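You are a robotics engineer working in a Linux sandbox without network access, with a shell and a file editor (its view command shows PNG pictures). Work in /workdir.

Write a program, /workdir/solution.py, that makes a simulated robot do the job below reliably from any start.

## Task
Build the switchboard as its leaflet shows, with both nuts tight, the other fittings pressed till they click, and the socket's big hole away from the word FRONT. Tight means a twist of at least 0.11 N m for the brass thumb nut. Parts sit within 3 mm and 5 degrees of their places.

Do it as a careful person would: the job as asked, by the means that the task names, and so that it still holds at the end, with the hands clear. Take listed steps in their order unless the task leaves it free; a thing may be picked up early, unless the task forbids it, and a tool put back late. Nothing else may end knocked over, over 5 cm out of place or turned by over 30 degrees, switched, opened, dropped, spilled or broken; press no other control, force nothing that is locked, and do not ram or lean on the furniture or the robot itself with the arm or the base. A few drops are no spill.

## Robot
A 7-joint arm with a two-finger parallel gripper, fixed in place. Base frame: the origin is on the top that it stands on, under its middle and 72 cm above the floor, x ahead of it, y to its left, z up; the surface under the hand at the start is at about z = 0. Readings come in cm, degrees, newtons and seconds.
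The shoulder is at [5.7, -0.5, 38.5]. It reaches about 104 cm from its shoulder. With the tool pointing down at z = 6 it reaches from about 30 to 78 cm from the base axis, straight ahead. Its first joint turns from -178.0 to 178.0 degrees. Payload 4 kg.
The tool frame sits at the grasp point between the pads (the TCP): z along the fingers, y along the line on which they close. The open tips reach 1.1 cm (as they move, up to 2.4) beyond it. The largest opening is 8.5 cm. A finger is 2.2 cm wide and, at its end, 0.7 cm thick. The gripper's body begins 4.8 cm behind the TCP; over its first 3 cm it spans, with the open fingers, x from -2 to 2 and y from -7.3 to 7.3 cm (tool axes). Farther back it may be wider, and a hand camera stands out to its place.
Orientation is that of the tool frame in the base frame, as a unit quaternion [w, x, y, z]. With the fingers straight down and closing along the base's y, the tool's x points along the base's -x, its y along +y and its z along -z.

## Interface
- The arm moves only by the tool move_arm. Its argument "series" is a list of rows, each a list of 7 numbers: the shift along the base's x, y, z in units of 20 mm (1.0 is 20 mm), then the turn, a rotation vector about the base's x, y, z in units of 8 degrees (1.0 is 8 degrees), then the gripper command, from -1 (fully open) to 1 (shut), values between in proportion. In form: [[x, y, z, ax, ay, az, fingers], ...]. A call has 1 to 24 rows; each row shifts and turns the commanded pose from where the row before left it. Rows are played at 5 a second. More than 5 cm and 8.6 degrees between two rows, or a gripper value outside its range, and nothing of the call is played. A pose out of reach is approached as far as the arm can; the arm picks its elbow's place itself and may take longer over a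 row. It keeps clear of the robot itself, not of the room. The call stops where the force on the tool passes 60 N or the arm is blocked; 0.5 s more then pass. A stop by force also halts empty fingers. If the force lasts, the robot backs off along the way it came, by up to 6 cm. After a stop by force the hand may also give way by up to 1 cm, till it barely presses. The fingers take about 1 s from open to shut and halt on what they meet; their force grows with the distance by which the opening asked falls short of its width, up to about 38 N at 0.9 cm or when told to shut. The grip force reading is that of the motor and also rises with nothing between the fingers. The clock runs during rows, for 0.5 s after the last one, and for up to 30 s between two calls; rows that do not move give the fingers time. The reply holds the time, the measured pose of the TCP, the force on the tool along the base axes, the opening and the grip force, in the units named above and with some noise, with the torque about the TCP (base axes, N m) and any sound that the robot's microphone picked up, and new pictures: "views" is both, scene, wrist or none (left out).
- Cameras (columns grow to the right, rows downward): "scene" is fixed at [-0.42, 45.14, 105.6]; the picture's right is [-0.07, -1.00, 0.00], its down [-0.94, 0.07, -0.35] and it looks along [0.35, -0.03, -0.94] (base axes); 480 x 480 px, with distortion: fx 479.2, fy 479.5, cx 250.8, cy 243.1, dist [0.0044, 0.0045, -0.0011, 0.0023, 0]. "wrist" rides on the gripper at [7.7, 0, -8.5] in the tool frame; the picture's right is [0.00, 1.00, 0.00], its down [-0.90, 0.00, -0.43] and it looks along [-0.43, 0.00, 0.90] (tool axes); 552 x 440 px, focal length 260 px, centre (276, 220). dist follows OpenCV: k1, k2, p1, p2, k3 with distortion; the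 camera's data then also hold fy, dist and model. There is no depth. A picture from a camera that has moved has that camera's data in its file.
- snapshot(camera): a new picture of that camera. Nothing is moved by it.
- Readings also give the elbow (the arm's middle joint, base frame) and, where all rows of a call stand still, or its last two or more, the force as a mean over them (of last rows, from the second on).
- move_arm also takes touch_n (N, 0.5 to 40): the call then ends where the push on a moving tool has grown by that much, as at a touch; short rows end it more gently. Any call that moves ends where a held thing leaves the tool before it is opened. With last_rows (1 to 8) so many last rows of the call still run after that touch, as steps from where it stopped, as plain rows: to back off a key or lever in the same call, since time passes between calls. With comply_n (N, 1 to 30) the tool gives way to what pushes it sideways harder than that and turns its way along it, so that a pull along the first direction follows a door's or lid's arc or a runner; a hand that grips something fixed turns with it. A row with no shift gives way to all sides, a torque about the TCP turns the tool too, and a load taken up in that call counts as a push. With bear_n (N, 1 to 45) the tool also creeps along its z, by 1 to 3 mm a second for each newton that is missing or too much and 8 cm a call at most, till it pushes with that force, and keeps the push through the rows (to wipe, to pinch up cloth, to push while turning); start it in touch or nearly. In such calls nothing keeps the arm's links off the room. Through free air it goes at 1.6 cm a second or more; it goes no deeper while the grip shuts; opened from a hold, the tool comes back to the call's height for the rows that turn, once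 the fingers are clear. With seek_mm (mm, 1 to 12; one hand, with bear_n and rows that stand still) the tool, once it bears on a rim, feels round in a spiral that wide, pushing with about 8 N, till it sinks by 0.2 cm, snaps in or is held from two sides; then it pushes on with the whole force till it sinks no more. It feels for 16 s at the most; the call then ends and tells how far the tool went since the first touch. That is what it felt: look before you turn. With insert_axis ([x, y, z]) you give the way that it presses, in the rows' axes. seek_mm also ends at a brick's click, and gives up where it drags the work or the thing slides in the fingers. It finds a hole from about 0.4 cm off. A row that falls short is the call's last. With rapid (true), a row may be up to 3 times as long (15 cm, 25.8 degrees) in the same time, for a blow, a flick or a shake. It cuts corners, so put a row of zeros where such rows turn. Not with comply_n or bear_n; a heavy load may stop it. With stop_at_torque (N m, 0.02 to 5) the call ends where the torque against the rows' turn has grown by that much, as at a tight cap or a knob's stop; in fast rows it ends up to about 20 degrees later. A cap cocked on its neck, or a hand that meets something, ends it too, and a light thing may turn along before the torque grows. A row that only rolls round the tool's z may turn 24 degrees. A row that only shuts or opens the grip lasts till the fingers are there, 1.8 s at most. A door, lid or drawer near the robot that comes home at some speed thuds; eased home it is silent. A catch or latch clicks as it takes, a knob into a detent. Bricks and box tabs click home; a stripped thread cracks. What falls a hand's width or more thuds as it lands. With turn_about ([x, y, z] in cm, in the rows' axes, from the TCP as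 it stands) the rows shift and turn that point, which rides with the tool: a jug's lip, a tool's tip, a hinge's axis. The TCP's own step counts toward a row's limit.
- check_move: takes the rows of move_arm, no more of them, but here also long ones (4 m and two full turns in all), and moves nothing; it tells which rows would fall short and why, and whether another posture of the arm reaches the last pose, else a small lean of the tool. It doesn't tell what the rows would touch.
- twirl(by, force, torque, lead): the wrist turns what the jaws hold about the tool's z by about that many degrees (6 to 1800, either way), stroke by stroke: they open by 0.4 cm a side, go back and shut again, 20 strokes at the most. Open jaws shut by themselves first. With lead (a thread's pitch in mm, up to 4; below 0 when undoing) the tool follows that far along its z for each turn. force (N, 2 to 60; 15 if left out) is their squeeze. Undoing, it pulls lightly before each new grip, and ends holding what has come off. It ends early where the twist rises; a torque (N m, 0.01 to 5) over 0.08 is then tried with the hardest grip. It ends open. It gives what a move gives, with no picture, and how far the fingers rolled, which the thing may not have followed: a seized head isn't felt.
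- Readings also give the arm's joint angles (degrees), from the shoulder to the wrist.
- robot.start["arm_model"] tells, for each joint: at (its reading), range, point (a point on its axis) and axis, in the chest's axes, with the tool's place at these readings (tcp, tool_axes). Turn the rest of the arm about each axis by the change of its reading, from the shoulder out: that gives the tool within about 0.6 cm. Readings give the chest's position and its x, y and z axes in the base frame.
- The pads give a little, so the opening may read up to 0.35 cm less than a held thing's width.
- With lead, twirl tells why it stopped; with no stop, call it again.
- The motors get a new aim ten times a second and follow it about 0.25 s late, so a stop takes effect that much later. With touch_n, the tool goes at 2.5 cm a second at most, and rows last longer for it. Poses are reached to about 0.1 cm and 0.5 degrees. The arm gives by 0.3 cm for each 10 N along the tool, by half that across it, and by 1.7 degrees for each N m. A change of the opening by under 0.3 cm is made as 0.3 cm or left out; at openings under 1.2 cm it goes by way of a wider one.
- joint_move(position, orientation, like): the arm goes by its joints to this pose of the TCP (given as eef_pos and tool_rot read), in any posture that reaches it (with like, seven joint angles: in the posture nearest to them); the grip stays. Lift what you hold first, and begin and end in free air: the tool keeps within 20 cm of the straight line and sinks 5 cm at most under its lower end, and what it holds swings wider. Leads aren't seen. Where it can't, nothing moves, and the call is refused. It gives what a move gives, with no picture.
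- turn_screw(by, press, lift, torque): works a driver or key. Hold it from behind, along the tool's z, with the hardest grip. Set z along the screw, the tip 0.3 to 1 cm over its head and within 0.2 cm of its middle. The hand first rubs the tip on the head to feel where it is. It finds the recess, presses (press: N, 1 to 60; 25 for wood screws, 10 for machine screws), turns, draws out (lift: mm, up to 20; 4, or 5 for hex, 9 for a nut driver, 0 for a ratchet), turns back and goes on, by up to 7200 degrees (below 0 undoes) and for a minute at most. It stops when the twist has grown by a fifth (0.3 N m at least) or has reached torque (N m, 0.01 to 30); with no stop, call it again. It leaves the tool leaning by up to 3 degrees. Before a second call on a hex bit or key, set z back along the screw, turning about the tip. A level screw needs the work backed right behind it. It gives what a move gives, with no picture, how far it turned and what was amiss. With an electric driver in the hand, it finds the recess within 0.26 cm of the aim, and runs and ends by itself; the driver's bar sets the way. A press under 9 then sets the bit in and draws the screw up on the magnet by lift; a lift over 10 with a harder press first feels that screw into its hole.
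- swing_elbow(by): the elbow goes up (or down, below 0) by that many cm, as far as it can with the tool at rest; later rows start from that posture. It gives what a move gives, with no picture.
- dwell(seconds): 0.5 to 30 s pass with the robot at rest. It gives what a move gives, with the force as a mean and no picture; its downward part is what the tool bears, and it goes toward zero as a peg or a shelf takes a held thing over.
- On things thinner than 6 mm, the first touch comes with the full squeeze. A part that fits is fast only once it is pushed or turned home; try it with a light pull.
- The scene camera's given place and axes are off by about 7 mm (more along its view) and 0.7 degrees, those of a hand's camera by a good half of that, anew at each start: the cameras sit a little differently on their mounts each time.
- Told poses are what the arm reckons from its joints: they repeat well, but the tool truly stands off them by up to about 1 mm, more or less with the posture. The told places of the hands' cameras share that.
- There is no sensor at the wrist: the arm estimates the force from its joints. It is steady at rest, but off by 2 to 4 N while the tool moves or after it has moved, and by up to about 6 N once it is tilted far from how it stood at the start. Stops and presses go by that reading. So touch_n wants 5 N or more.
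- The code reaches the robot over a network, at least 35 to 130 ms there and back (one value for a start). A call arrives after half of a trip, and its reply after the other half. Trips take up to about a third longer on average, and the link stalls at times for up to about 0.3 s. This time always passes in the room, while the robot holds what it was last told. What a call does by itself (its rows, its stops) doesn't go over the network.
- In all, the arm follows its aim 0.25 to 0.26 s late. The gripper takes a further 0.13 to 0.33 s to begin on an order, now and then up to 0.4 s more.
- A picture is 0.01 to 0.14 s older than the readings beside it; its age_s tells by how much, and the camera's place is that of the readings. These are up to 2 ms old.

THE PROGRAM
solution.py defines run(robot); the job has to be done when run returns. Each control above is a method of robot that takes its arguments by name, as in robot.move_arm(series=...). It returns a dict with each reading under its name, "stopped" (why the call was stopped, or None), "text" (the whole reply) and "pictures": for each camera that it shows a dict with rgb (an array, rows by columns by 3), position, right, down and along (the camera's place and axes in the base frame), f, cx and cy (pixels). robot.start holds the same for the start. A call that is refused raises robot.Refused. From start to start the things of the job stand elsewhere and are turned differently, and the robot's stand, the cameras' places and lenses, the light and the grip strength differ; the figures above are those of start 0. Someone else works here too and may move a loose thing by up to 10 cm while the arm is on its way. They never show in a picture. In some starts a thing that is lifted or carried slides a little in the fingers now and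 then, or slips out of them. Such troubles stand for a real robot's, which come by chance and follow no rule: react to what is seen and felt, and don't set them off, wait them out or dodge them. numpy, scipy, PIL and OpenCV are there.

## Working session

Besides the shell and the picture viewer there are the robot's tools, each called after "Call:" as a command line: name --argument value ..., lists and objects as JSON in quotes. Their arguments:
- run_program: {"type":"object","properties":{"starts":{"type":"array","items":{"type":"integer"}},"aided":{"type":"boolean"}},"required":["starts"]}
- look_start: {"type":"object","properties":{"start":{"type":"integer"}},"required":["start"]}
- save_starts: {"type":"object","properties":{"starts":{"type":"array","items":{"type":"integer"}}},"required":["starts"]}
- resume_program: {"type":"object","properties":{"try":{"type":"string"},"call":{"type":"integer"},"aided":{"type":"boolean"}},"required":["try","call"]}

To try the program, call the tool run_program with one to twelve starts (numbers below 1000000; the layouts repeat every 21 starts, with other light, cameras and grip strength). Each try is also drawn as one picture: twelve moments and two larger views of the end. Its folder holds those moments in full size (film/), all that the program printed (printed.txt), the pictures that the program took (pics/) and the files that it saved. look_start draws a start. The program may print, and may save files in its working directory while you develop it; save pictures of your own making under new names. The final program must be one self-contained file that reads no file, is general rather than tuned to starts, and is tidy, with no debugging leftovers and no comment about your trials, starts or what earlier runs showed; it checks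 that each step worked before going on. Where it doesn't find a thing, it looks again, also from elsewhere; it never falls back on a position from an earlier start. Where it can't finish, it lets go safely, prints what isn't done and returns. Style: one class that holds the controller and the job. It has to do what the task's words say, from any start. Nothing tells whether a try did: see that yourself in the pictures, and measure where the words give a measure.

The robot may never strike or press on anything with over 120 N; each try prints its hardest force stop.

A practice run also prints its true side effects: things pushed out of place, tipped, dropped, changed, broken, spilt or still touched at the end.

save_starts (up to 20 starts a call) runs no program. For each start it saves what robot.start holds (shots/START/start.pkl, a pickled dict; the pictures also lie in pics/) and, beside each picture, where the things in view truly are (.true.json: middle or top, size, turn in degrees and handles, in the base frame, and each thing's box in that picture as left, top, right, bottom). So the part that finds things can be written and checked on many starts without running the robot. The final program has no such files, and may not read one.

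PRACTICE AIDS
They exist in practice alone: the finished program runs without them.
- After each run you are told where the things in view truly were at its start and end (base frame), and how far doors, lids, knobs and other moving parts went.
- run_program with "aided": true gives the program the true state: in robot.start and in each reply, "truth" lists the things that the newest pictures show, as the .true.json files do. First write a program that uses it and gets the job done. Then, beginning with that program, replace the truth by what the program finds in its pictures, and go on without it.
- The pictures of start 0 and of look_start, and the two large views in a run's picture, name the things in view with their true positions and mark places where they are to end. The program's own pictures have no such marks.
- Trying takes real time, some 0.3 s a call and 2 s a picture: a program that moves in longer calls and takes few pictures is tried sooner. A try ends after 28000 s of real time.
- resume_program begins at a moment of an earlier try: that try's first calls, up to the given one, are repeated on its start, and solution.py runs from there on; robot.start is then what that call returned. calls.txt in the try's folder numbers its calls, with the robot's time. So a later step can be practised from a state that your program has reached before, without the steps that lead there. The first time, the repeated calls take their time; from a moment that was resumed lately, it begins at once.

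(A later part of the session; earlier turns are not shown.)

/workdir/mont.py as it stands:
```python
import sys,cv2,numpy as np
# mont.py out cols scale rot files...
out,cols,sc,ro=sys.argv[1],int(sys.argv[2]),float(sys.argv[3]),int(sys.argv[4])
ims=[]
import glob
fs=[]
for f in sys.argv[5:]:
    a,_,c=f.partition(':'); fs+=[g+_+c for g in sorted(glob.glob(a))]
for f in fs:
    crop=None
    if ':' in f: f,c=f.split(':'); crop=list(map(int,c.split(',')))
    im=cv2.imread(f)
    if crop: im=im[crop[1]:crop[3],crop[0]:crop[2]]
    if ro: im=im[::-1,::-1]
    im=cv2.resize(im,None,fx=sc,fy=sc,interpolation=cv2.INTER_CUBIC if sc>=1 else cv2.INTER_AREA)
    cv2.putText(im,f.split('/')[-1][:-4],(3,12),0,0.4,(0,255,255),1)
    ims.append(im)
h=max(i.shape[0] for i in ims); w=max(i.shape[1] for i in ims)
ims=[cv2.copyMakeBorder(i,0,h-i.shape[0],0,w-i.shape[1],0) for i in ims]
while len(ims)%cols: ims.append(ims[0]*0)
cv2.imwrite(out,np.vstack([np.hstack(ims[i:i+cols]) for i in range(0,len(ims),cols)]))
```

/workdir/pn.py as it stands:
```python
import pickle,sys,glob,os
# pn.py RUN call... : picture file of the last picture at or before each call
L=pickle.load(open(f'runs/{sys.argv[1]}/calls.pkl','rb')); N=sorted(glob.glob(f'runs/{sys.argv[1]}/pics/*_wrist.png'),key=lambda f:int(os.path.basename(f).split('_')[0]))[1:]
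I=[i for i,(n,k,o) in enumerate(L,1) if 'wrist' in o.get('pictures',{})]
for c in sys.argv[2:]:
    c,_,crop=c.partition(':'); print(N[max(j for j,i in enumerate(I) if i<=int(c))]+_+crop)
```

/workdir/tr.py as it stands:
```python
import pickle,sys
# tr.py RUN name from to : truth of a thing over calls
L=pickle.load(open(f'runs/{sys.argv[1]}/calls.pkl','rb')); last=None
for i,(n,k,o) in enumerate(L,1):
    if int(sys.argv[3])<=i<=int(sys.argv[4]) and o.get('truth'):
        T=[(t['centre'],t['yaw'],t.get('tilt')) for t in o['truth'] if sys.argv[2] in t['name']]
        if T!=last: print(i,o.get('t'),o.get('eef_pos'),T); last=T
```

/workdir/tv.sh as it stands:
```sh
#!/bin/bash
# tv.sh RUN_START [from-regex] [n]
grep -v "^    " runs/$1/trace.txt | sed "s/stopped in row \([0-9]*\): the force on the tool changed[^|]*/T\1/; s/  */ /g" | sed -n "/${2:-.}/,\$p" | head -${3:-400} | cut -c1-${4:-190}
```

```bash
cd /workdir && python3 tr.py 027_start10 "terminal" 25 60 | cut -c1-120; python3 tr.py 027_start8 "black" 278 295 | cut -c1-120; python3 tr.py 027_start8 "socket" 278 295 | cut -c1-120; grep -h "insert()" runs/027*/trace.txt | grep -o "left.*" | awk '{gsub(/[\[\]]|left/," "); if ($3>.3) printf "%s; ", $0}'; echo; for s in 5 7 8 9 11 14 16 17 18; do grep -B12 "touch_n': 28.*snap" runs/027_start$s/trace.txt | grep -o "measure_hold.*\] [a-z]*\[" | tail -5 | sed 's/.*\] //' | tr '\n' ' '; done; python3 mont.py v/m.png 2 1 0 $(python3 pn.py 027_start10 25 58)
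```

```text
25 80.8 [32.02, 25.26, 10.98] [([32.0, 25.2, 8.9], 92.0, 0)]
26 81.9 [31.93, 25.32, 10.86] [([31.9, 25.3, 8.7], 92.0, 0)]
27 84.7 [31.94, 25.3, 5.65] [([31.9, 25.3, 3.5], 92.0, 0)]
28 86.1 [31.91, 25.32, 5.67] [([31.9, 25.3, 3.6], 92.0, 0)]
29 87.4 [31.92, 25.34, 5.87] [([31.9, 25.3, 3.7], 92.0, 1)]
30 89.1 [31.93, 25.3, 4.8] [([31.9, 25.3, 2.7], 92.0, 1)]
31 91.3 [31.88, 25.28, 4.64] [([31.9, 25.3, 2.6], 92.0, 3)]
32 93.9 [31.81, 25.35, 4.42] [([31.9, 25.3, 2.5], 92.0, 10)]
40 111.1 [32.14, 25.37, 5.93] [([31.8, 25.3, 2.5], 92.0, 9)]
41 114.3 [32.5, 25.4, 5.88] [([31.9, 25.4, 2.6], 92.0, 3)]
42 115.5 [32.05, 25.27, 9.14] [([31.9, 25.3, 2.6], 92.0, 3)]
278 900.7 [30.05, 27.81, 14.34] [([30.0, 28.2, 11.5], -93.0, 4)]
279 902.7 [30.01, 27.7, 11.58] [([30.0, 28.1, 8.7], -93.0, 3)]
280 903.9 [30.01, 27.9, 11.57] [([30.0, 28.3, 8.7], -93.0, 3)]
281 906.1 [30.02, 27.81, 10.32] [([30.0, 28.3, 7.5], -93.0, 3)]
282 908.3 [29.96, 27.83, 10.31] [([30.0, 28.3, 7.5], -93.0, 2)]
283 910.7 [30.0, 27.8, 10.28] [([30.0, 28.2, 7.4], -93.0, 2)]
284 912.3 [30.01, 27.81, 10.27] [([30.0, 28.2, 6.1], -93.0, 0)]
287 919.4 [30.22, 28.45, 10.38] [([30.0, 28.1, 6.1], -93.0, 0)]
288 922.2 [30.21, 28.59, 10.34] [([30.0, 28.1, 6.1], -93.0, 3)]
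289 923.4 [30.17, 28.23, 13.61] [([30.0, 28.1, 6.1], -93.0, 0)]
291 928.0 [30.16, 28.31, 10.39] [([30.0, 28.2, 6.2], -93.0, 2)]
292 931.4 [30.15, 28.29, 10.27] [([30.0, 28.2, 6.0], -93.0, 0)]
278 900.7 [30.05, 27.81, 14.34] [([30.2, 31.7, 6.0], -93.0, 0)]
  -0.01 -0.02  0.59 ;   -0.79 -0.48  1.11 ;   -0.61 -0.18  1.04 ;    0.72 -0.87  1.07 ;    0.77 -0.67  1.29 ;    0.22 -1.18  1.17 ;    0.42 -1.2   0.98 ;    0.39 -1.06  1.17 ;   0.03 0.34 4.72 ;   -0.15  0.32  4.66 ;   -0.16  0.5   4.78 ;   -0.03 -0.07  0.76 ;    0.02 -0.04  0.34 ;   0.06 0.   1.23 ;    0.02 -0.02  1.26 ; 
cover[ cover[ charger[ cover[ cover[ cover[ cover[ terminal[ cover[ 
```

```bash
cd /workdir && grep "take()" runs/027_start10/trace.txt | head -1; ./tv.sh 027_start14 "=== ('charger" 80 170 | grep -v "plan_grasp\|swing\|unwind\|follow" | sed -n '8,32p'; for s in 5 7 8 9 10 11 13 14 15 16 17 18; do echo runs/027_start$s; done | xargs -P2 -I{} sh -c 'timeout 250 python3 replay.py {}/solution.py {} 2>&1 | tail -1' > v/replay.log &
sleep 5
```

```text
#21 t70 take() -> True w5.41 [0.19 0.   2.86] rot[-7.97  0.   -0.  ]
 #293 move_ {'touch_n': 7} z3.95 F[0.2, -3.6, 0.8] w4.68 T7
#297 t940 travel() -> True P[12.98 30.34 11.71][ -5. 6. -142.] q[ 95 37 18 127 -14 24 -127] 
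#297 t940 recognise() -> charger[13.98 28.92 1.8 ] y119.8 up1.00 ag0.83 tr1.41 
 #300 move_ {'touch_n': 10} z4.75 F[0.2, -1.5, -0.7] w6.03 
#302 t947 take() -> True w4.52 [-0.01 0. 4.81] rot[ 7.97 0. -0. ]
#305 t954 travel() -> True P[26.22 29.42 14.27][ 5. -6. 39.] q[ 28 35 -30 128 41 18 -2] 
#305 t954 measure_hold(pic) -> True [ 0.28 -0.02 4.58] rot[ 1.3 0. -0. ] charger[26.07 30.16 11.63] y-90.3 up0.99 ag0.73 tr1.41
#306 t956 measure_hold(pic) -> True [ 0.14 -0.02 4.66] rot[ 2.98 -0.01 -0. ] charger[26.17 30.03 11.32] y-90.0 up1.00 ag0.66 tr1.41
#308 t960 settle(P[26.23 29.7 11.39][ 2. -2. 36.]) -> None err[ 0.05 -0. -0.02][-0.06 -0.17 -0.01]
 #309 move_ {'touch_n': 7} z11.13 F[0.1, -1.6, 0.6] w4.47 T4
 #310 move_ {'seek_mm': 4} z10.44 F[0.6, -0.2, 2.1] w4.47 the tool went since the first touch: [-0.03, 0.25, -0.69] | stopped in row 3: it sank and bears again, or is hel
#311 t968 insert() -> False left[0.03 0.34 4.72]
#313 t969 travel() -> True P[26.23 29.7 14.14][ 2. -2. 36.] q[ 32 37 -30 124 40 26 -3] 
#313 t969 measure_hold(pic) -> True [ 0.12 -0.02 4.67] rot[ 2.98 -0.03 -0. ] charger[26.21 30.14 11.24] y-90.0 up1.00 ag0.63 tr1.41
#315 t973 settle(P[26.26 29.73 11.4 ][ 2. -2. 36.]) -> None err[-0.01 0.04 -0. ][ 0.02 -0.11 -0.21]
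 #316 move_ {'touch_n': 7} z11.13 F[0.4, -2.8, -0.1] w4.47 T4
 #317 move_ {'seek_mm': 4} z10.47 F[1.9, -1.6, 0.6] w4.47 the tool went since the first touch: [-0.12, 0.23, -0.66] | stopped in row 3: it sank and bears again, or is hel
#318 t980 insert() -> False left[-0.15 0.32 4.66]
#320 t982 travel() -> True P[26.26 29.73 14.15][ 2. -2. 36.] q[ 32 37 -30 124 39 26 -3] 
#320 t982 measure_hold(pic) -> True [ 0.61 -0.04 4.66] rot[-9.27 -0.03 -0. ] charger[26.2 30.22 11.26] y-89.9 up0.98 ag0.74 tr1.41
#321 t984 measure_hold(pic) -> True [ 0.79 -0.05 4.62] rot[-12.52 -0.02 -0. ] charger[26.22 30.17 11.22] y-90.0 up1.00 ag0.85 tr1.41
#322 t986 measure_hold(pic) -> True [ 0.78 -0.05 4.62] rot[-11.24 0.02 -0. ] charger[26.25 30.09 11.25] y-89.9 up1.00 ag0.74 tr1.41
#324 t989 settle(P[26.3 30.24 11.43][-6. 10. 29.]) -> None err[-0.02 0. -0.04][ 0.11 -0.31 -0.01]
 #325 move_ {'touch_n': 7} z11.12 F[0.8, 0.5, -1.1] w4.47 T3
 #326 move_ {'seek_mm': 4} z10.85 F[2.3, -1.5, 3.9] w4.47 the tool went since the first touch: [-0.01, 0.52, -0.18]
```

View /workdir/v/m.png

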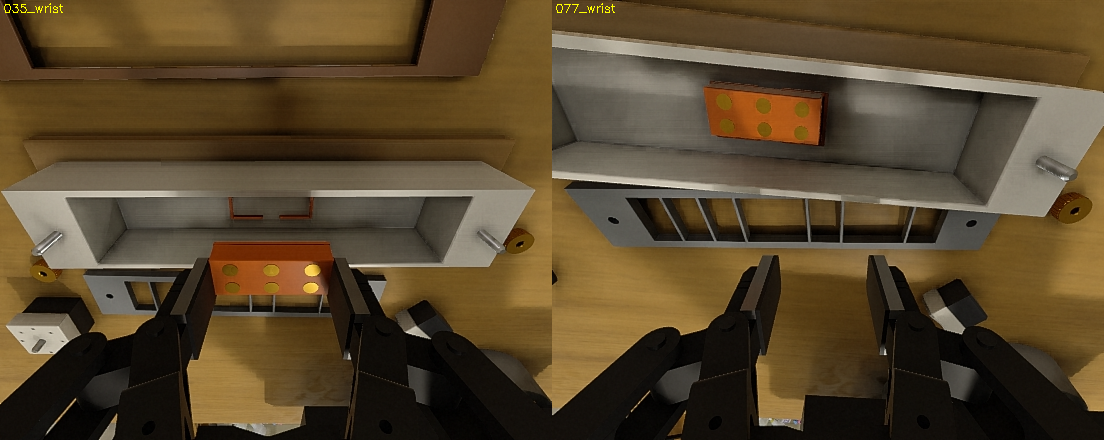

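```bash
cd /workdir && sleep 420; cat v/replay.log
```

```text
runs/027_start7 15 354 354
runs/027_start5 13 431 431
runs/027_start8 13 352 352
runs/027_start9 14 328 328
runs/027_start10 13 397 397
runs/027_start11 15 414 414
runs/027_start13 25 247 247
runs/027_start14 20 393 393
runs/027_start16 17 446 446
```

```bash
cd /workdir && ls && wc -l src/*.py && cat v/replay.log | tail -20
```

```text
base.py
body.py
body2.py
build.py
cal0.npy
cal1.npy
cal2.npy
calls.pkl
d0
dev.py
e30.py
e31.py
e32.py
e33.py
e34.py
ed.py
em.py
fin.py
h1.py
h2.py
h3.py
h4.py
h5.py
h6.py
h7.py
kin.py
lay.py
m1.py
m2.py
m3.py
m4.py
meas.py
mock.py
mocks.sh
mont.py
p1.pkl
p2.pkl
pics
pn.py
replay.py
runs
shots
show.py
sol_021.py
solution.py
src
src_019
st.py
start0
survey_dev.py
t1.py
t2.py
tr.py
trace.txt
tracer.py
tv.sh
unw.py
upto.py
v
vm.py
x
x1.py
   67 src/a_geometry.py
  113 src/b_shapes.py
  145 src/c_robot.py
  329 src/d_vision.py
  170 src/e_search.py
  208 src/f_plan.py
  766 src/g_job.py
 1798 total
runs/027_start7 15 354 354
runs/027_start5 13 431 431
runs/027_start8 13 352 352
runs/027_start9 14 328 328
runs/027_start10 13 397 397
runs/027_start11 15 414 414
runs/027_start13 25 247 247
runs/027_start14 20 393 393
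runs/027_start16 17 446 446
```

```bash
cd /workdir && cat src/g_job.py
```

```text
# ---------------------------------------------------------------------------------------------
# The controller and the job

ATTEMPTS = 8
WORK_RADIUS = 55
ASSEMBLY_SPREAD = (.3, .3, .06, .05, .05, .6)
HOLD_SPREAD = (.15, .06, .2, .4, 3., .6)


class SwitchboardBuilder:
    """Surveys the table, then fetches, lines up and fits the parts in the leaflet's order.

    A step that goes wrong raises a RuntimeError; the hand is then freed and the step begun again.
    """

    def __init__(self, robot):
        self.robot = robot
        self.reply = robot.start
        self.aim = self.tool = self.measured_pose()
        self.opening = OPEN
        self.lens, self.wood = np.eye(4), None
        self.free = blank_map()
        self.distances = distances_of(self.free)
        self.base = self.grid = self.held = self.grasp = self.lost = None
        self.loose, self.hints, self.decoys, self.blocks = [], [], [], []
        self.refused = np.zeros((0, 4, 4))
        self.steps = list(LEAFLET)
        self.module_widths = []
        self.clicks = self.pops = 0
        self.doubts = []

    # ----- Talking to the robot

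    def measured_pose(self):
        w, x, y, z = self.reply['tool_rot']
        return pose(Rotation.from_quat([x, y, z, w]).as_matrix(), self.reply['eef_pos'])

    def call(self, control, **arguments):
        """Runs a control, and notes where the tool is, what was heard and whether the part is still held."""
        self.reply = getattr(self.robot, control)(**arguments)
        self.tool = self.measured_pose()
        text = self.reply['text']
        self.listen(text)
        if self.reply['stopped'] or 'out of reach' in text or control != 'move_arm' or 'bear_n' in arguments:
            self.aim = self.tool
        if self.held:
            self.held.pose = self.tool @ self.grasp.hold
            if self.reply['grip_width'] < .5 * self.grasp.width or 'left the tool' in (self.reply['stopped'] or ''):
                self.lost, self.held = self.held, None
                raise RuntimeError(f'the {self.lost.kind} slipped out of the fingers')
        return not self.reply['stopped'] and 'out of reach' not in text

    def listen(self, text):
        """Counts the catches that have taken, and those that have let go again."""
        sounds = ' '.join(line for line in text.split('\n') if line.startswith('heard'))
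        self.clicks += sounds.count('snap') + sounds.count('click')
        self.pops += sounds.count('pop')

    def rows_to(self, path, step=4.9, angle=8.5):
        rows, start = [], self.aim
        fingers = float(np.clip(1 - 2 * self.opening / OPEN, -1, 1))
        for end, length in zip(path, np.broadcast_to(step, len(path))):
            shift, rotation = end[:3, 3] - start[:3, 3], turn_between(start, end)
            count = int(np.ceil(max(norm(shift) / length, norm(rotation) / angle, 1e-6)))
            rows += [[*(shift / count / 2).tolist(), *(rotation / count / 8).tolist(), fingers]] * count
            start = end
        return rows

    def move(self, path, step=4.9, rest=0, look=False, **guards):
        """Moves the tool along some poses and rests for some rows; tells whether it got to the end."""
        rows = self.rows_to([*path, *[path[-1]] * (3 if look else rest)], step if np.isscalar(step) else
                            [*step, *[1] * (3 if look else rest)])
        self.aim = path[-1]
        for first in range(0, len(rows), 24):
            views = {'views': 'wrist'} if look and first + 24 >= len(rows) else {}
            if not self.call('move_arm', series=rows[first:first + 24], **views, **guards):
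                return False
        return True

    def set_fingers(self, opening):
        self.opening = opening
        self.move([self.aim], rest=2)

    def settle(self, goal):
        """Brings the tool's measured pose, not just its aim, to a goal."""
        self.move([goal], step=1.2, rest=2)
        if not within(self.tool, shifted(goal, Z * (self.tool - goal)[2, 3]), .03, .2):
            self.move([goal @ inv(self.tool) @ self.aim], step=1.2, rest=2)

    def picture(self):
        """The picture of the last call, or else a new one."""
        if 'wrist' not in self.reply.get('pictures', {}):
            self.move([self.aim], look=True)
        return develop(self.reply['pictures']['wrist'], self.tool, self.reply['grip_width'], self.lens, self.wood)

    def in_reach(self, path):
        picked = np.unique(np.linspace(0, len(path) - 1, 22).round().astype(int))
        rows = self.rows_to([path[index] for index in picked], 99, 179)
        text = self.robot.check_move(series=rows)['text']
        self.listen(text)
        return 'every row is in reach' in text

    # ----- Getting about

    def assembly(self):
        return [member for root in (self.base, self.grid) if root for member in [root, *root.riders]]

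    def scenery(self, but=None):
        return [thing for thing in self.assembly() + self.loose if thing is not but]

    def room(self, tools, opening, but=None, load=np.zeros((0, 4))):
        return clearance(tools, opening, self.distances, self.scenery(but) + self.blocks, load)

    def room_on(self, path):
        """The room along a path for the hand as it is now, with the table counted in."""
        load = part_balls(self.held, self.grasp.hold) if self.held else np.zeros((0, 4))
        opening = self.grasp.width if self.held else max(self.opening, self.reply['grip_width'])
        lowest = np.minimum(table_room(path, opening), carried(path, load[:, :3])[..., 2].min(1, initial=99))
        return np.minimum(self.room(path, opening, load=load), np.minimum(lowest, path[:, 2, 3] - 2) + .5)

    def effort(self, tools):
        """The strain of some poses, raised near those that have turned out to be out of reach."""
        apart = norm((tools[:, None] - self.refused) * [1.6, 1.6, 1.6, .25], axis=(2, 3))
        return strain(tools) + 80 * np.exp(-apart).sum(1)

    def whereabouts(self):
        """The aim in polar terms, with the twist counted as far round as the joints have gone."""
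        here, joints = polar(self.aim[None])[0], self.reply['joint angles']
        here[5] += 360 * round((joints[4] + joints[6] - here[5]) / 360)
        return here

    def routes(self, goal):
        """The best ways to a pose in polar terms, with the room along them: up, perhaps inwards, over and down."""
        ends = np.array([self.whereabouts(), goal])
        pulls = [np.outer(which, pull) for which in ((1, 0), (0, 1), (1, 1))
                 for pull in ((0, -10), (0, -22), (9, -14), (-9, -14), (0, 8))]
        highest, options, routes = ends[:, 2].max(), [], []
        for floor, rise, pair in product((0, highest), (0, 3, 7, 13, 24), [np.zeros((2, 2)), *pulls]):
            tops = ends.copy()
            tops[:, 2] = np.minimum(np.maximum(ends[:, 2], floor) + rise, max(highest, 36))
            corners = np.array([ends[0], tops[0], *(tops + np.c_[pair, np.zeros((2, 4))]), tops[1], ends[1]])
            options.append((norm(np.diff(corners[:, :3], axis=0), axis=1).sum() / 4, corners))
        for length, corners in sorted(options, key=lambda option: option[0]):
            if len(routes) > 2 and length > routes[0][0] + 4:
                break
            path = trace(corners)
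            room = self.room_on(path)
            away = norm(path[:, None, :3, 3] - path[[0, -1], :3, 3], axis=2)
            lack = np.minimum((room[[0, -1]] + .25 * away).min(1), 2.5) - room
            cost = length + 10 * (np.maximum(lack, 0) ** 2).sum() + 100 * (strain(path[1:]) >= 50).sum()
            routes = sorted(routes + [(cost, path, room)], key=lambda route: route[0])
        return [route[1:] for route in routes[:12] if route[0] < routes[0][0] + 40]

    def raise_elbow(self):
        """Brings the elbow back up when it has drifted aside, unless that would straighten the wrist."""
        sunk = forearm(self.aim[None])[1][0, 2] - self.reply['elbow'][2]
        if sunk > 2 and droop(self.aim[None])[0] > 15 and self.reply['joint angles'][5] > 0:
            self.call('swing_elbow', by=40)

    def unwind(self):
        """Brings the arm into its plain posture; tells whether it was out of it."""
        _, _, swivel, _, roll, bend, _ = self.reply['joint angles']
        if max(abs(swivel), abs(roll)) < 12 and bend > 25:
            return False
        azimuth, *_, twist = self.whereabouts()
        azimuth = np.clip(azimuth, -85, 85)
        stages = from_polar(np.array([[azimuth, radius, height, 0, 0, np.clip(twist, -120, 120)]
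                                      for radius, height in ((42, 16), (36, 16), (48, 16), (40, 28))]))
        low = stages[:3][self.room_on(stages[:3]) > 2.5]
        for stage in [*low[:1], stages[3]]:
            if self.follow_route(stage):
                self.call('swing_elbow', by=40)
                return True
        self.move(self.routes(np.array([azimuth, 28, 31, 0, -29, twist]))[0][0])
        x, y, z, w = Rotation.from_matrix(self.aim[:3, :3]).as_quat()
        with suppress(self.robot.Refused):
            self.call('joint_move', position=self.aim[:3, 3].tolist(), orientation=[w, x, y, z],
                      like=[float(angle) for angle in (azimuth, 8, 0, 128, 0, 15, wrap(twist))])
        return True

    def follow_route(self, goal, then=(), look=False):
        """Takes the best route that suits the arm's joints as they are; tells whether there is one."""
        routes = self.routes(polar(goal[None])[0])
        costs = []
        for path, _ in routes:
            if min(costs, default=np.inf) > len(costs) or len(costs) < 3:
                costs.append(posture_cost(self.reply['joint angles'], np.array([*path, *then]), self.distances))
        for index in np.argsort(costs + np.arange(len(costs)))[:3]:
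            path, room = routes[index]
            if costs[index] < 50 and self.in_reach([*path, *then]):
                if not self.move(path, np.where(room < 1.5, 2.5, 4.9), look=look):
                    raise RuntimeError('the arm was stopped on its way')
                return True
        return False

    def travel(self, goal, then=(), look=False):
        """Goes round the obstacles to a pose from which some further poses are in reach; tells whether it could."""
        self.raise_elbow()
        if self.follow_route(goal, then, look) or (self.unwind() and self.follow_route(goal, then, look)):
            return True
        self.refused = np.array([*self.refused, [goal, *then][bool(then)]])
        return False

    def look_from(self, eye, point, heading=None):
        """Takes a picture of a point from as near to an eye's place, and to a heading, as there is room."""
        tools, costs = [], []
        inward = (SHOULDER - point) * [1, 1, 0] / norm((SHOULDER - point)[:2])
        for turned, pitch, rise, pull in product(range(0, 360, 30), (0, 20, 40, 60), (0, 7, 15), (0, 8, 18, 30, -10)):
            axes = tool_axes(turned, pitch)
            place = eye + Z * rise + inward * pull
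            ray = (point - place) @ axes
            if ray[2] > 0 and -.55 < ray[0] / ray[2] < .1 and abs(ray[1]) < .6 * ray[2]:
                tools.append(pose(axes, place - axes @ CAMERA))
                costs.append(rise + 1.5 * abs(pull) + (0 if heading is None else abs(wrap(turned - heading)) / 8))
        tools = np.array(tools)
        costs += (squeeze_cost(np.minimum(self.room(tools, OPEN), tools[:, 2, 3] - 9), 3)
                  + norm((polar(tools) - self.whereabouts())[:, 3:], axis=1) / 40)
        self.opening = OPEN
        for _ in range(8):
            if self.travel(tools[(costs + self.effort(tools)).argmin()], look=True):
                return self.picture()
        raise RuntimeError('a view is out of reach')

    # ----- Finding the parts

    def survey(self):
        """Looks over the table from an outer and an inner arc, measures the base and lists the parts."""
        scene = self.robot.start['pictures']['scene']
        middle = bearing(scene['position'] - scene['along'] * scene['position'][2] / scene['along'][2] - SHOULDER)
        azimuths = np.linspace(max(middle - 62, -92), min(middle + 54, 92), 4)
        if self.whereabouts()[0] > azimuths.mean():
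            azimuths = azimuths[::-1]
        self.move([shifted(self.aim, Z * max(0, 33 - self.aim[2, 3]))])
        pictures = []
        for radius, height, pitch, arc in ((47, 44, 33, azimuths), (36, 41, 5, azimuths[::-1])):
            for azimuth in arc:
                axes = tool_axes(azimuth, pitch)
                eye = SHOULDER * [1, 1, 0] + turn(Z * azimuth) @ [radius, 0, height]
                goal = polar(pose(axes, eye - axes @ CAMERA)[None])[0]
                self.move(trace(np.array([self.whereabouts(), goal])), look=True)
                pictures.append(self.picture())
        self.wood = table_tone(np.vstack([tones_of(picture.rgb)[::2, ::2] for picture in pictures]))
        pictures = [develop(picture.shot, picture.tool, picture.opening, self.lens, self.wood) for picture in pictures]
        long_parts = []
        for kind in LONG:
            long_parts += filter(None, [find_long(kind, pictures, long_parts, SHOULDER + 20 * X, 62)])
        long_parts = [part for part in long_parts if part.trust > LIKELY / 2]
        if not long_parts or long_parts[0].kind != 'base':
            raise RuntimeError('the base is not in sight')
        self.base, *self.loose = long_parts
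        self.calibrate(pictures, (5, 4, 3, 2))
        self.update_map(pictures)
        pictures += self.study_base()
        self.calibrate(pictures, (4, 3, 2, 2))
        self.take_stock(pictures[:8], middle_of(self.base), WORK_RADIUS + 10)
        clear_over_leaflet(self.free, self.base.pose)
        self.distances = distances_of(self.free)

    def calibrate(self, pictures, reaches):
        """Finds how the camera sits on the hand, from the edges of the long parts."""
        self.lens = fit_edges(pictures, self.scenery(), ON_TABLE, reaches=reaches, lens=self.lens)
        for picture in pictures:
            mount(picture, self.lens)

    def update_map(self, pictures):
        for picture in pictures:
            carve(self.free, picture, self.scenery())
        self.distances = distances_of(self.free)

    def study_base(self):
        """Looks at the base from both sides, and turns its frame so that FRONT is at the front."""
        pictures = []
        for attempt in range(3):
            frame = self.base.pose
            ends = sorted((1, -1), key=lambda end: -self.aim[:3, 0] @ frame[:3, 0] * end)
            for end, side in zip(ends, (1, -1) if attempt % 2 else (-1, 1)):
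                eye = apply(frame, [5 * end, (7 + 2 * attempt) * side, 23])
                pictures.append(self.look_from(eye, middle_of(self.base), bearing(frame[:3, 0] * end)))
            self.follow_assembly(pictures[-2:])
            front, back = np.nan_to_num([lettering(pictures, self.base, side) for side in (-1, 1)], nan=.17)
            if abs(front - back) > .1:
                if back > front:
< truncated lines 284-466 >
..._widths) + .055)
        if across or not -.4 < width - grasp.width < .25:
            part.pose = part.pose @ level(0, 0, 0, 90 * bool(across))
            self.let_go(grasp.opening)
            return False
        if part.kind in NARROW and grasp.final:
            self.module_widths.append(width)
        error = inv(self.tool) @ grasp.tool
        grasp.hold = shifted(grasp.hold, error[:3, 3] * [1, 0, 1])
        self.forget(part)
        self.held, self.grasp = part, grasp
        raised = shifted(self.aim, .8 * Z)
        self.move([raised, backed_off(raised, 2.5 / max(-raised[2, 2], .6))], step=1.5)
        if (self.tool - grasp.tool)[2, 3] < 1:
            self.blocks.append(part)
            self.let_go(grasp.opening)
        return bool(self.held)

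    def let_go(self, opening):
        """Opens the fingers and draws them back."""
        self.held = None
        self.set_fingers(opening)
        self.move([shifted(backed_off(self.aim, 4), 1.5 * Z)], step=2)

    def plan_set_down(self, x):
        """Where to set the held part down: on bare table, upright if it can be, and so that it is easy to take again."""
        part, hold, opening = self.held, self.grasp.hold, opening_for(self.grasp.width)
        spots = np.array([SHOULDER * [1, 1, 0] + turn(Z * azimuth) @ X * radius
                          for radius in range(30, 68, 5) for azimuth in range(-90, 91, 5)])
        room = room_at(spots + 2 * Z, self.distances, self.scenery() + self.blocks)
        costs = (norm(spots - middle_of(part), axis=1) + norm(spots - middle_of(self.base), axis=1)) / 12
        costs += 3 * np.maximum(9 - room, 0)
        chosen = [index for index in np.argsort(costs) if room[index] > 3.5][:60 if part.kind in LONG else 25]
        rest_cost = rest_costs(part.kind, hold[None], opening)[0]
        tilt, quarters = rests_of(part.kind)[rest_cost.argmin()]
        frames = np.array([level(*spots[index], yaw) @ resting(part.kind, tilt)
                           for index in chosen for yaw in range(0, 360, 20)])
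        tools = frames @ inv(hold)
        starts = np.array([backed_off(tool, 5) for tool in tools])
        room = np.minimum(self.room(tools, opening, load=part_balls(part, hold)), self.room(starts, opening))
        costs = (np.repeat(costs[chosen], 18) + np.maximum(self.effort(tools), strain(starts)) + squeeze_cost(room, 2.5)
                 + norm((polar(tools) - self.whereabouts())[:, 3:], axis=1) / 40)
        options, here = [], self.whereabouts()
        for _ in range(30):
            index = costs.argmin()
            onward = self.plan_grasp(new_thing(part.kind, frames[index]), x)
            route = trace(np.array([here, here + [0, 0, 5, 0, 0, 0], *polar(np.array([starts[index], tools[index]]))]))
            awkward = min(posture_cost(self.reply['joint angles'], route, self.distances), 50) / 4
            later = (onward.cost if onward else 999) + awkward
            options.append((costs[index] + later, index))
            if later < 100 * quarters + 22 + 12 * (quarters > 0) + len(options):
                break
            costs[index % 18::18] += 2
            costs[index] = np.inf
        return tools[min(options)[1]]

    def set_down(self, x):
        """Sets the held part down on the table, and notes where it stands."""
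        part = self.held
        for _ in range(12):
            place = self.plan_set_down(x)
            if not self.travel(shifted(place, 2.5 * Z), then=[place, backed_off(place, 5)]):
                continue
            self.move([shifted(place, -.1 * Z)], step=.4, touch_n=7)
            if (self.tool - place)[2, 3] < 1.2:
                part.pose = place @ self.grasp.hold
                self.loose.append(part)
                self.let_go(opening_for(self.grasp.width))
                return
            self.blocks.append(new_thing('socket', level(*middle_of(part)[:2])))
            self.move([shifted(self.aim, 3 * Z)], step=1.5)
        raise RuntimeError(f'there is no place to set the {part.kind} down')

    # ----- Fitting

    def measure_hold(self, picture):
        """Measures how the part sits in the fingers, where it may have slid out or swung; tells whether it could."""
        pivot = self.tool @ pose(position=Z * (tip_reach(self.grasp.width) - .4))
        guesses = []
        for slide, pitch in product((0, .45, .9), (0, 9, -9)):
            guess = new_thing(self.held.kind, pivot @ pose(turn(Y * pitch), Z * slide) @ inv(pivot) @ self.held.pose)
            fit_edges([picture], [guess], HOLD_SPREAD, axes=self.tool[:3, :3], reaches=(5, 3, 2))
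            motion = inv(pivot) @ guess.pose @ inv(self.held.pose) @ pivot
            aside, _, out = motion[:3, 3]
            guess.trust = guess.agreement - .6 * abs(aside) - max(-.6 * out, .22 * out) - .5 * abs(motion[0, 2])
            guesses.append(guess)
        best = max(guesses, key=lambda guess: guess.trust)
        self.held.pose, self.held.agreement, self.grasp.hold = best.pose, best.agreement, inv(self.tool) @ best.pose
        return best.agreement > .2

    def line_up(self, kind, x):
        """Brings the held part over its place, by what the camera shows of both; returns the tool's pose at home."""
        way = HANDLING[kind]
        lift = Z * (way.hover - way.seat)
        seats = self.seats(kind, x, self.grasp.hold)
        for _ in seats:
            seat = seats[(self.seat_costs(kind, seats, self.grasp.opening)
                          + np.abs(polar(seats)[:, 5] - self.whereabouts()[5]) / 40).argmin()]
            if self.travel(shifted(seat, lift), then=[seat], look=True):
                break
        else:
            raise RuntimeError(f'the place of the {kind} is out of reach')
        for _ in range(4):
            picture = self.picture()
            if not self.measure_hold(picture):
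                raise RuntimeError(f'the {kind} has shifted in the fingers')
            if read_lens([picture], self.held).kind != kind:
                raise RuntimeError(f'the part in the hand is no {kind}')
            if not self.follow_assembly([picture]):
                self.find_assembly(picture)
            seats = self.seats(kind, x, self.grasp.hold)
            seat = min(seats, key=lambda seat: difference(seat, self.tool)[1])
            if -seat[2, 2] < np.cos(np.radians(way.lean + 14)):
                raise RuntimeError(f'the {kind} has turned in the fingers')
            if within(self.tool, shifted(seat, lift), .5, 2.5):
                return seat
            if within(self.tool, shifted(seat, lift), 2, 30):
                self.move([shifted(seat, lift)], step=1.2, look=True)
            elif not self.travel(shifted(seat, lift), then=[seat], look=True):
                break
        raise RuntimeError(f'the {kind} could not be lined up')

    def find_assembly(self, picture):
        """Finds the base after it has been moved, and carries over what is on it."""
        self.move([shifted(self.aim, 14 * Z)], look=True)
        pictures, before = [self.picture()], self.base.pose
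        guesses = [new_thing('base', before @ level(x, y, 0, yaw))
                   for x, y, yaw in product(range(-8, 9, 8), range(-8, 9, 8), range(-30, 31, 5))]
        masks = [unexplained(pictures[0], [self.held] if self.held else [])]
        best = max((match(pictures, masks, guesses[k:k + 13], 5)[0] for k in range(0, len(guesses), 13)),
                   key=lambda guess: guess.score)
        for root in filter(None, (self.base, self.grid)):
            move_thing(root, best.pose @ inv(before))
        if not (self.follow_assembly(pictures) and self.follow_assembly(pictures)):
            raise RuntimeError('the base is not where it was')

    def insert(self, kind, seat):
        """Lowers the part into its place, feeling for it if it meets the rim."""
        way = HANDLING[kind]
        gap = way.mouth - way.seat
        above = shifted(seat, Z * (gap + .35))
        if kind == 'terminal':
            self.move([shifted(seat, Z * (self.tool - seat)[2, 3])], step=1.2)
            if not self.move([above], step=.5, touch_n=10):
                raise RuntimeError('something is in the way of the terminal block')
        self.settle(above)
        self.move([shifted(self.aim, -Z * (gap + .5))], step=.25, touch_n=7)
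        if (self.tool - seat)[2, 3] > .6 * gap:
            self.move([self.aim], rest=2, bear_n=10, seek_mm=4, insert_axis=[0, 0, -1])
        if (self.tool - seat)[2, 3] > .6 * gap:
            self.move([shifted(self.aim, Z * (way.hover - way.mouth))], step=.8)
            return False
        return True

    def push(self, force, depth):
        """Pushes down till the force is there, then eases off."""
        if self.move([shifted(self.aim, -Z * depth)], step=.15, touch_n=force):
            self.move([self.tool], rest=1)

    def latched(self):
        return self.clicks > self.pops

    def press(self, part, force):
        """Presses on a fitted part with the finger tips; tells whether it sits in its place."""
        contact = part.pose @ part.contact
        above = shifted(contact, 3.4 * Z)
        self.opening = HANDLING[part.kind].presser
        if not within(self.aim, above, 8, 20) and not self.travel(above, then=[contact]):
            return False
        self.move([shifted(self.aim, Z * max((above - self.aim)[2, 3], 0)), above], step=2, rest=4)
        self.move([shifted(contact, -.1 * Z)], step=.4, touch_n=6)
        self.push(force, (self.tool - contact)[2, 3] + 2)
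        height = (self.tool - contact)[2, 3]
        self.move([above], step=1.5)
        return abs(height) < .5

    def press_home(self, kind, seat):
        """Presses a part till it clicks, first in the grip, then from above; tells whether it is in its place."""
        part = self.held
        for force in (20, 28):
            if not self.latched():
                self.push(force, (self.tool - seat)[2, 3] + force / 15)
        home, axes = seat @ self.grasp.hold, seat[:3, :3]
        self.let_go(self.grasp.width + 1.2)
        top = apply(home, Z * ((FACE if kind == 'regulator' else part.shape.size[2]) + 1.1 * abs(axes[2, 0])))
        part.pose, part.contact = home, inv(home) @ pose(axes, top - axes[:, 2] * tip_reach(HANDLING[kind].presser))
        seated = True
        for force in (30, 40):
            if not self.latched() or self.pops and force == 30:
                seated = self.press(part, force)
        if self.pops and self.grid:
            for rank, neighbour in enumerate(reversed(self.grid.riders)):
                if not (rank and self.latched()):
                    self.press(neighbour, 30)
        return seated or self.latched()

    def twirl(self, way):
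        """Turns the nut on (1) or off (-1) till the twist rises or it comes free; returns the angle."""
        angle = 0
        for _ in range(5):
            self.call('twirl', by=1800 * way, force=15, lead=.7 * way, torque=.2)
            angle += abs(self.reply['fingers rolled'])
            if self.reply['stopped']:
                break
        return angle

    def tighten(self, seat):
        """Lets the nut sit on its stud, and twirls it down; tells whether it got tight at the thread's end."""
        nut, self.held = self.held, None
        self.set_fingers(self.grasp.width + .9)
        start = pose(tool_axes(bearing(seat[:3, 0])), nut.pose[:3, 3] + Z * (.2 + tip_reach(self.grasp.width)))
        self.settle(start)
        angle = self.twirl(1)
        tight = 'rose to the torque' in (self.reply['stopped'] or '')
        if tight and angle < 4 * 360:
            self.twirl(-1)
            self.held, self.grasp.hold = nut, inv(start) @ level(*nut.pose[:3, 3])
            raise RuntimeError('the nut binds too early')
        self.let_go(self.grasp.width + 1.2)
        return tight

    def fit(self, kind, x):
        """Fits the held part and adds it to the assembly."""
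        part = self.held
        self.clicks = self.pops = 0
        for _ in range(3):
            seat = self.line_up(kind, x)
            if self.insert(kind, seat):
                break
        else:
            raise RuntimeError(f'the {kind} does not go in')
        if kind == 'grid':
            if (self.tool - seat)[2, 3] > .3:
                raise RuntimeError('the grid does not go down')
            self.let_go(self.grasp.width + 1.2)
            self.grid = part
            part.pose = self.base.pose @ level(0, 0, RIM)
            return
        if not (self.tighten(seat) if kind == 'nut' else self.press_home(kind, seat)):
            self.lost = part
            raise RuntimeError(f'the {kind} is not fast')
        if kind == 'nut':
            part.pose = self.base.pose @ level(x, 0, GRID_TOP)
        elif not self.latched():
            self.doubts.append(kind)
        (self.base if kind in ('terminal', 'nut') else self.grid).riders.append(part)

    # ----- The job

    def free_hand(self, x=0):
        """Lifts the hand out of whatever it was doing, and sets down what it holds."""
        if self.aim[2, 3] < 13:
            self.move([shifted(backed_off(self.aim, 0 if self.held else 3), 3 * Z)], step=.5, touch_n=25)
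        if self.held:
            self.set_down(x)

    def complete(self, kind, x):
        """Fetches and fits one part, beginning again after each setback."""
        for attempt in range(ATTEMPTS):
            if attempt % 3 == 0:
                self.refused = self.refused[:0]
            try:
                if attempt:
                    self.free_hand(x)
                self.fetch(kind, x)
                self.fit(kind, x)
                return
            except (RuntimeError, self.robot.Refused) as error:
                print(f'Setback: {error}.')
        raise RuntimeError(f'the {kind} could not be fitted')

    def withdraw(self):
        """Leaves the hand empty and clear of the work."""
        try:
            self.free_hand()
        except (RuntimeError, self.robot.Refused) as error:
            print(f'Setback: {error}.')
        if self.held:
            self.held = None
            self.move([shifted(self.aim, -Z * self.aim[2, 3])], step=.5, touch_n=7)
            self.let_go(opening_for(self.grasp.width))
        azimuth = np.clip(self.whereabouts()[0], -80, 80)
        for place in from_polar(np.array([[azimuth, radius, 28, 0, 0, 0] for radius in (42, 36, 50)])):
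            if self.travel(place):
                return

    def build(self):
        try:
            self.survey()
            while self.steps:
                self.complete(*self.steps[0])
                self.steps.pop(0)
            print(f'All is in place, but no click was heard from: {", ".join(self.doubts)}.' if self.doubts
                  else 'The switchboard is built.')
        except (RuntimeError, self.robot.Refused) as error:
            print(f'Stopped, as {error}. Not fitted: {", ".join(kind for kind, _ in self.steps)}.')
        self.withdraw()


def run(robot):
    SwitchboardBuilder(robot).build()
```

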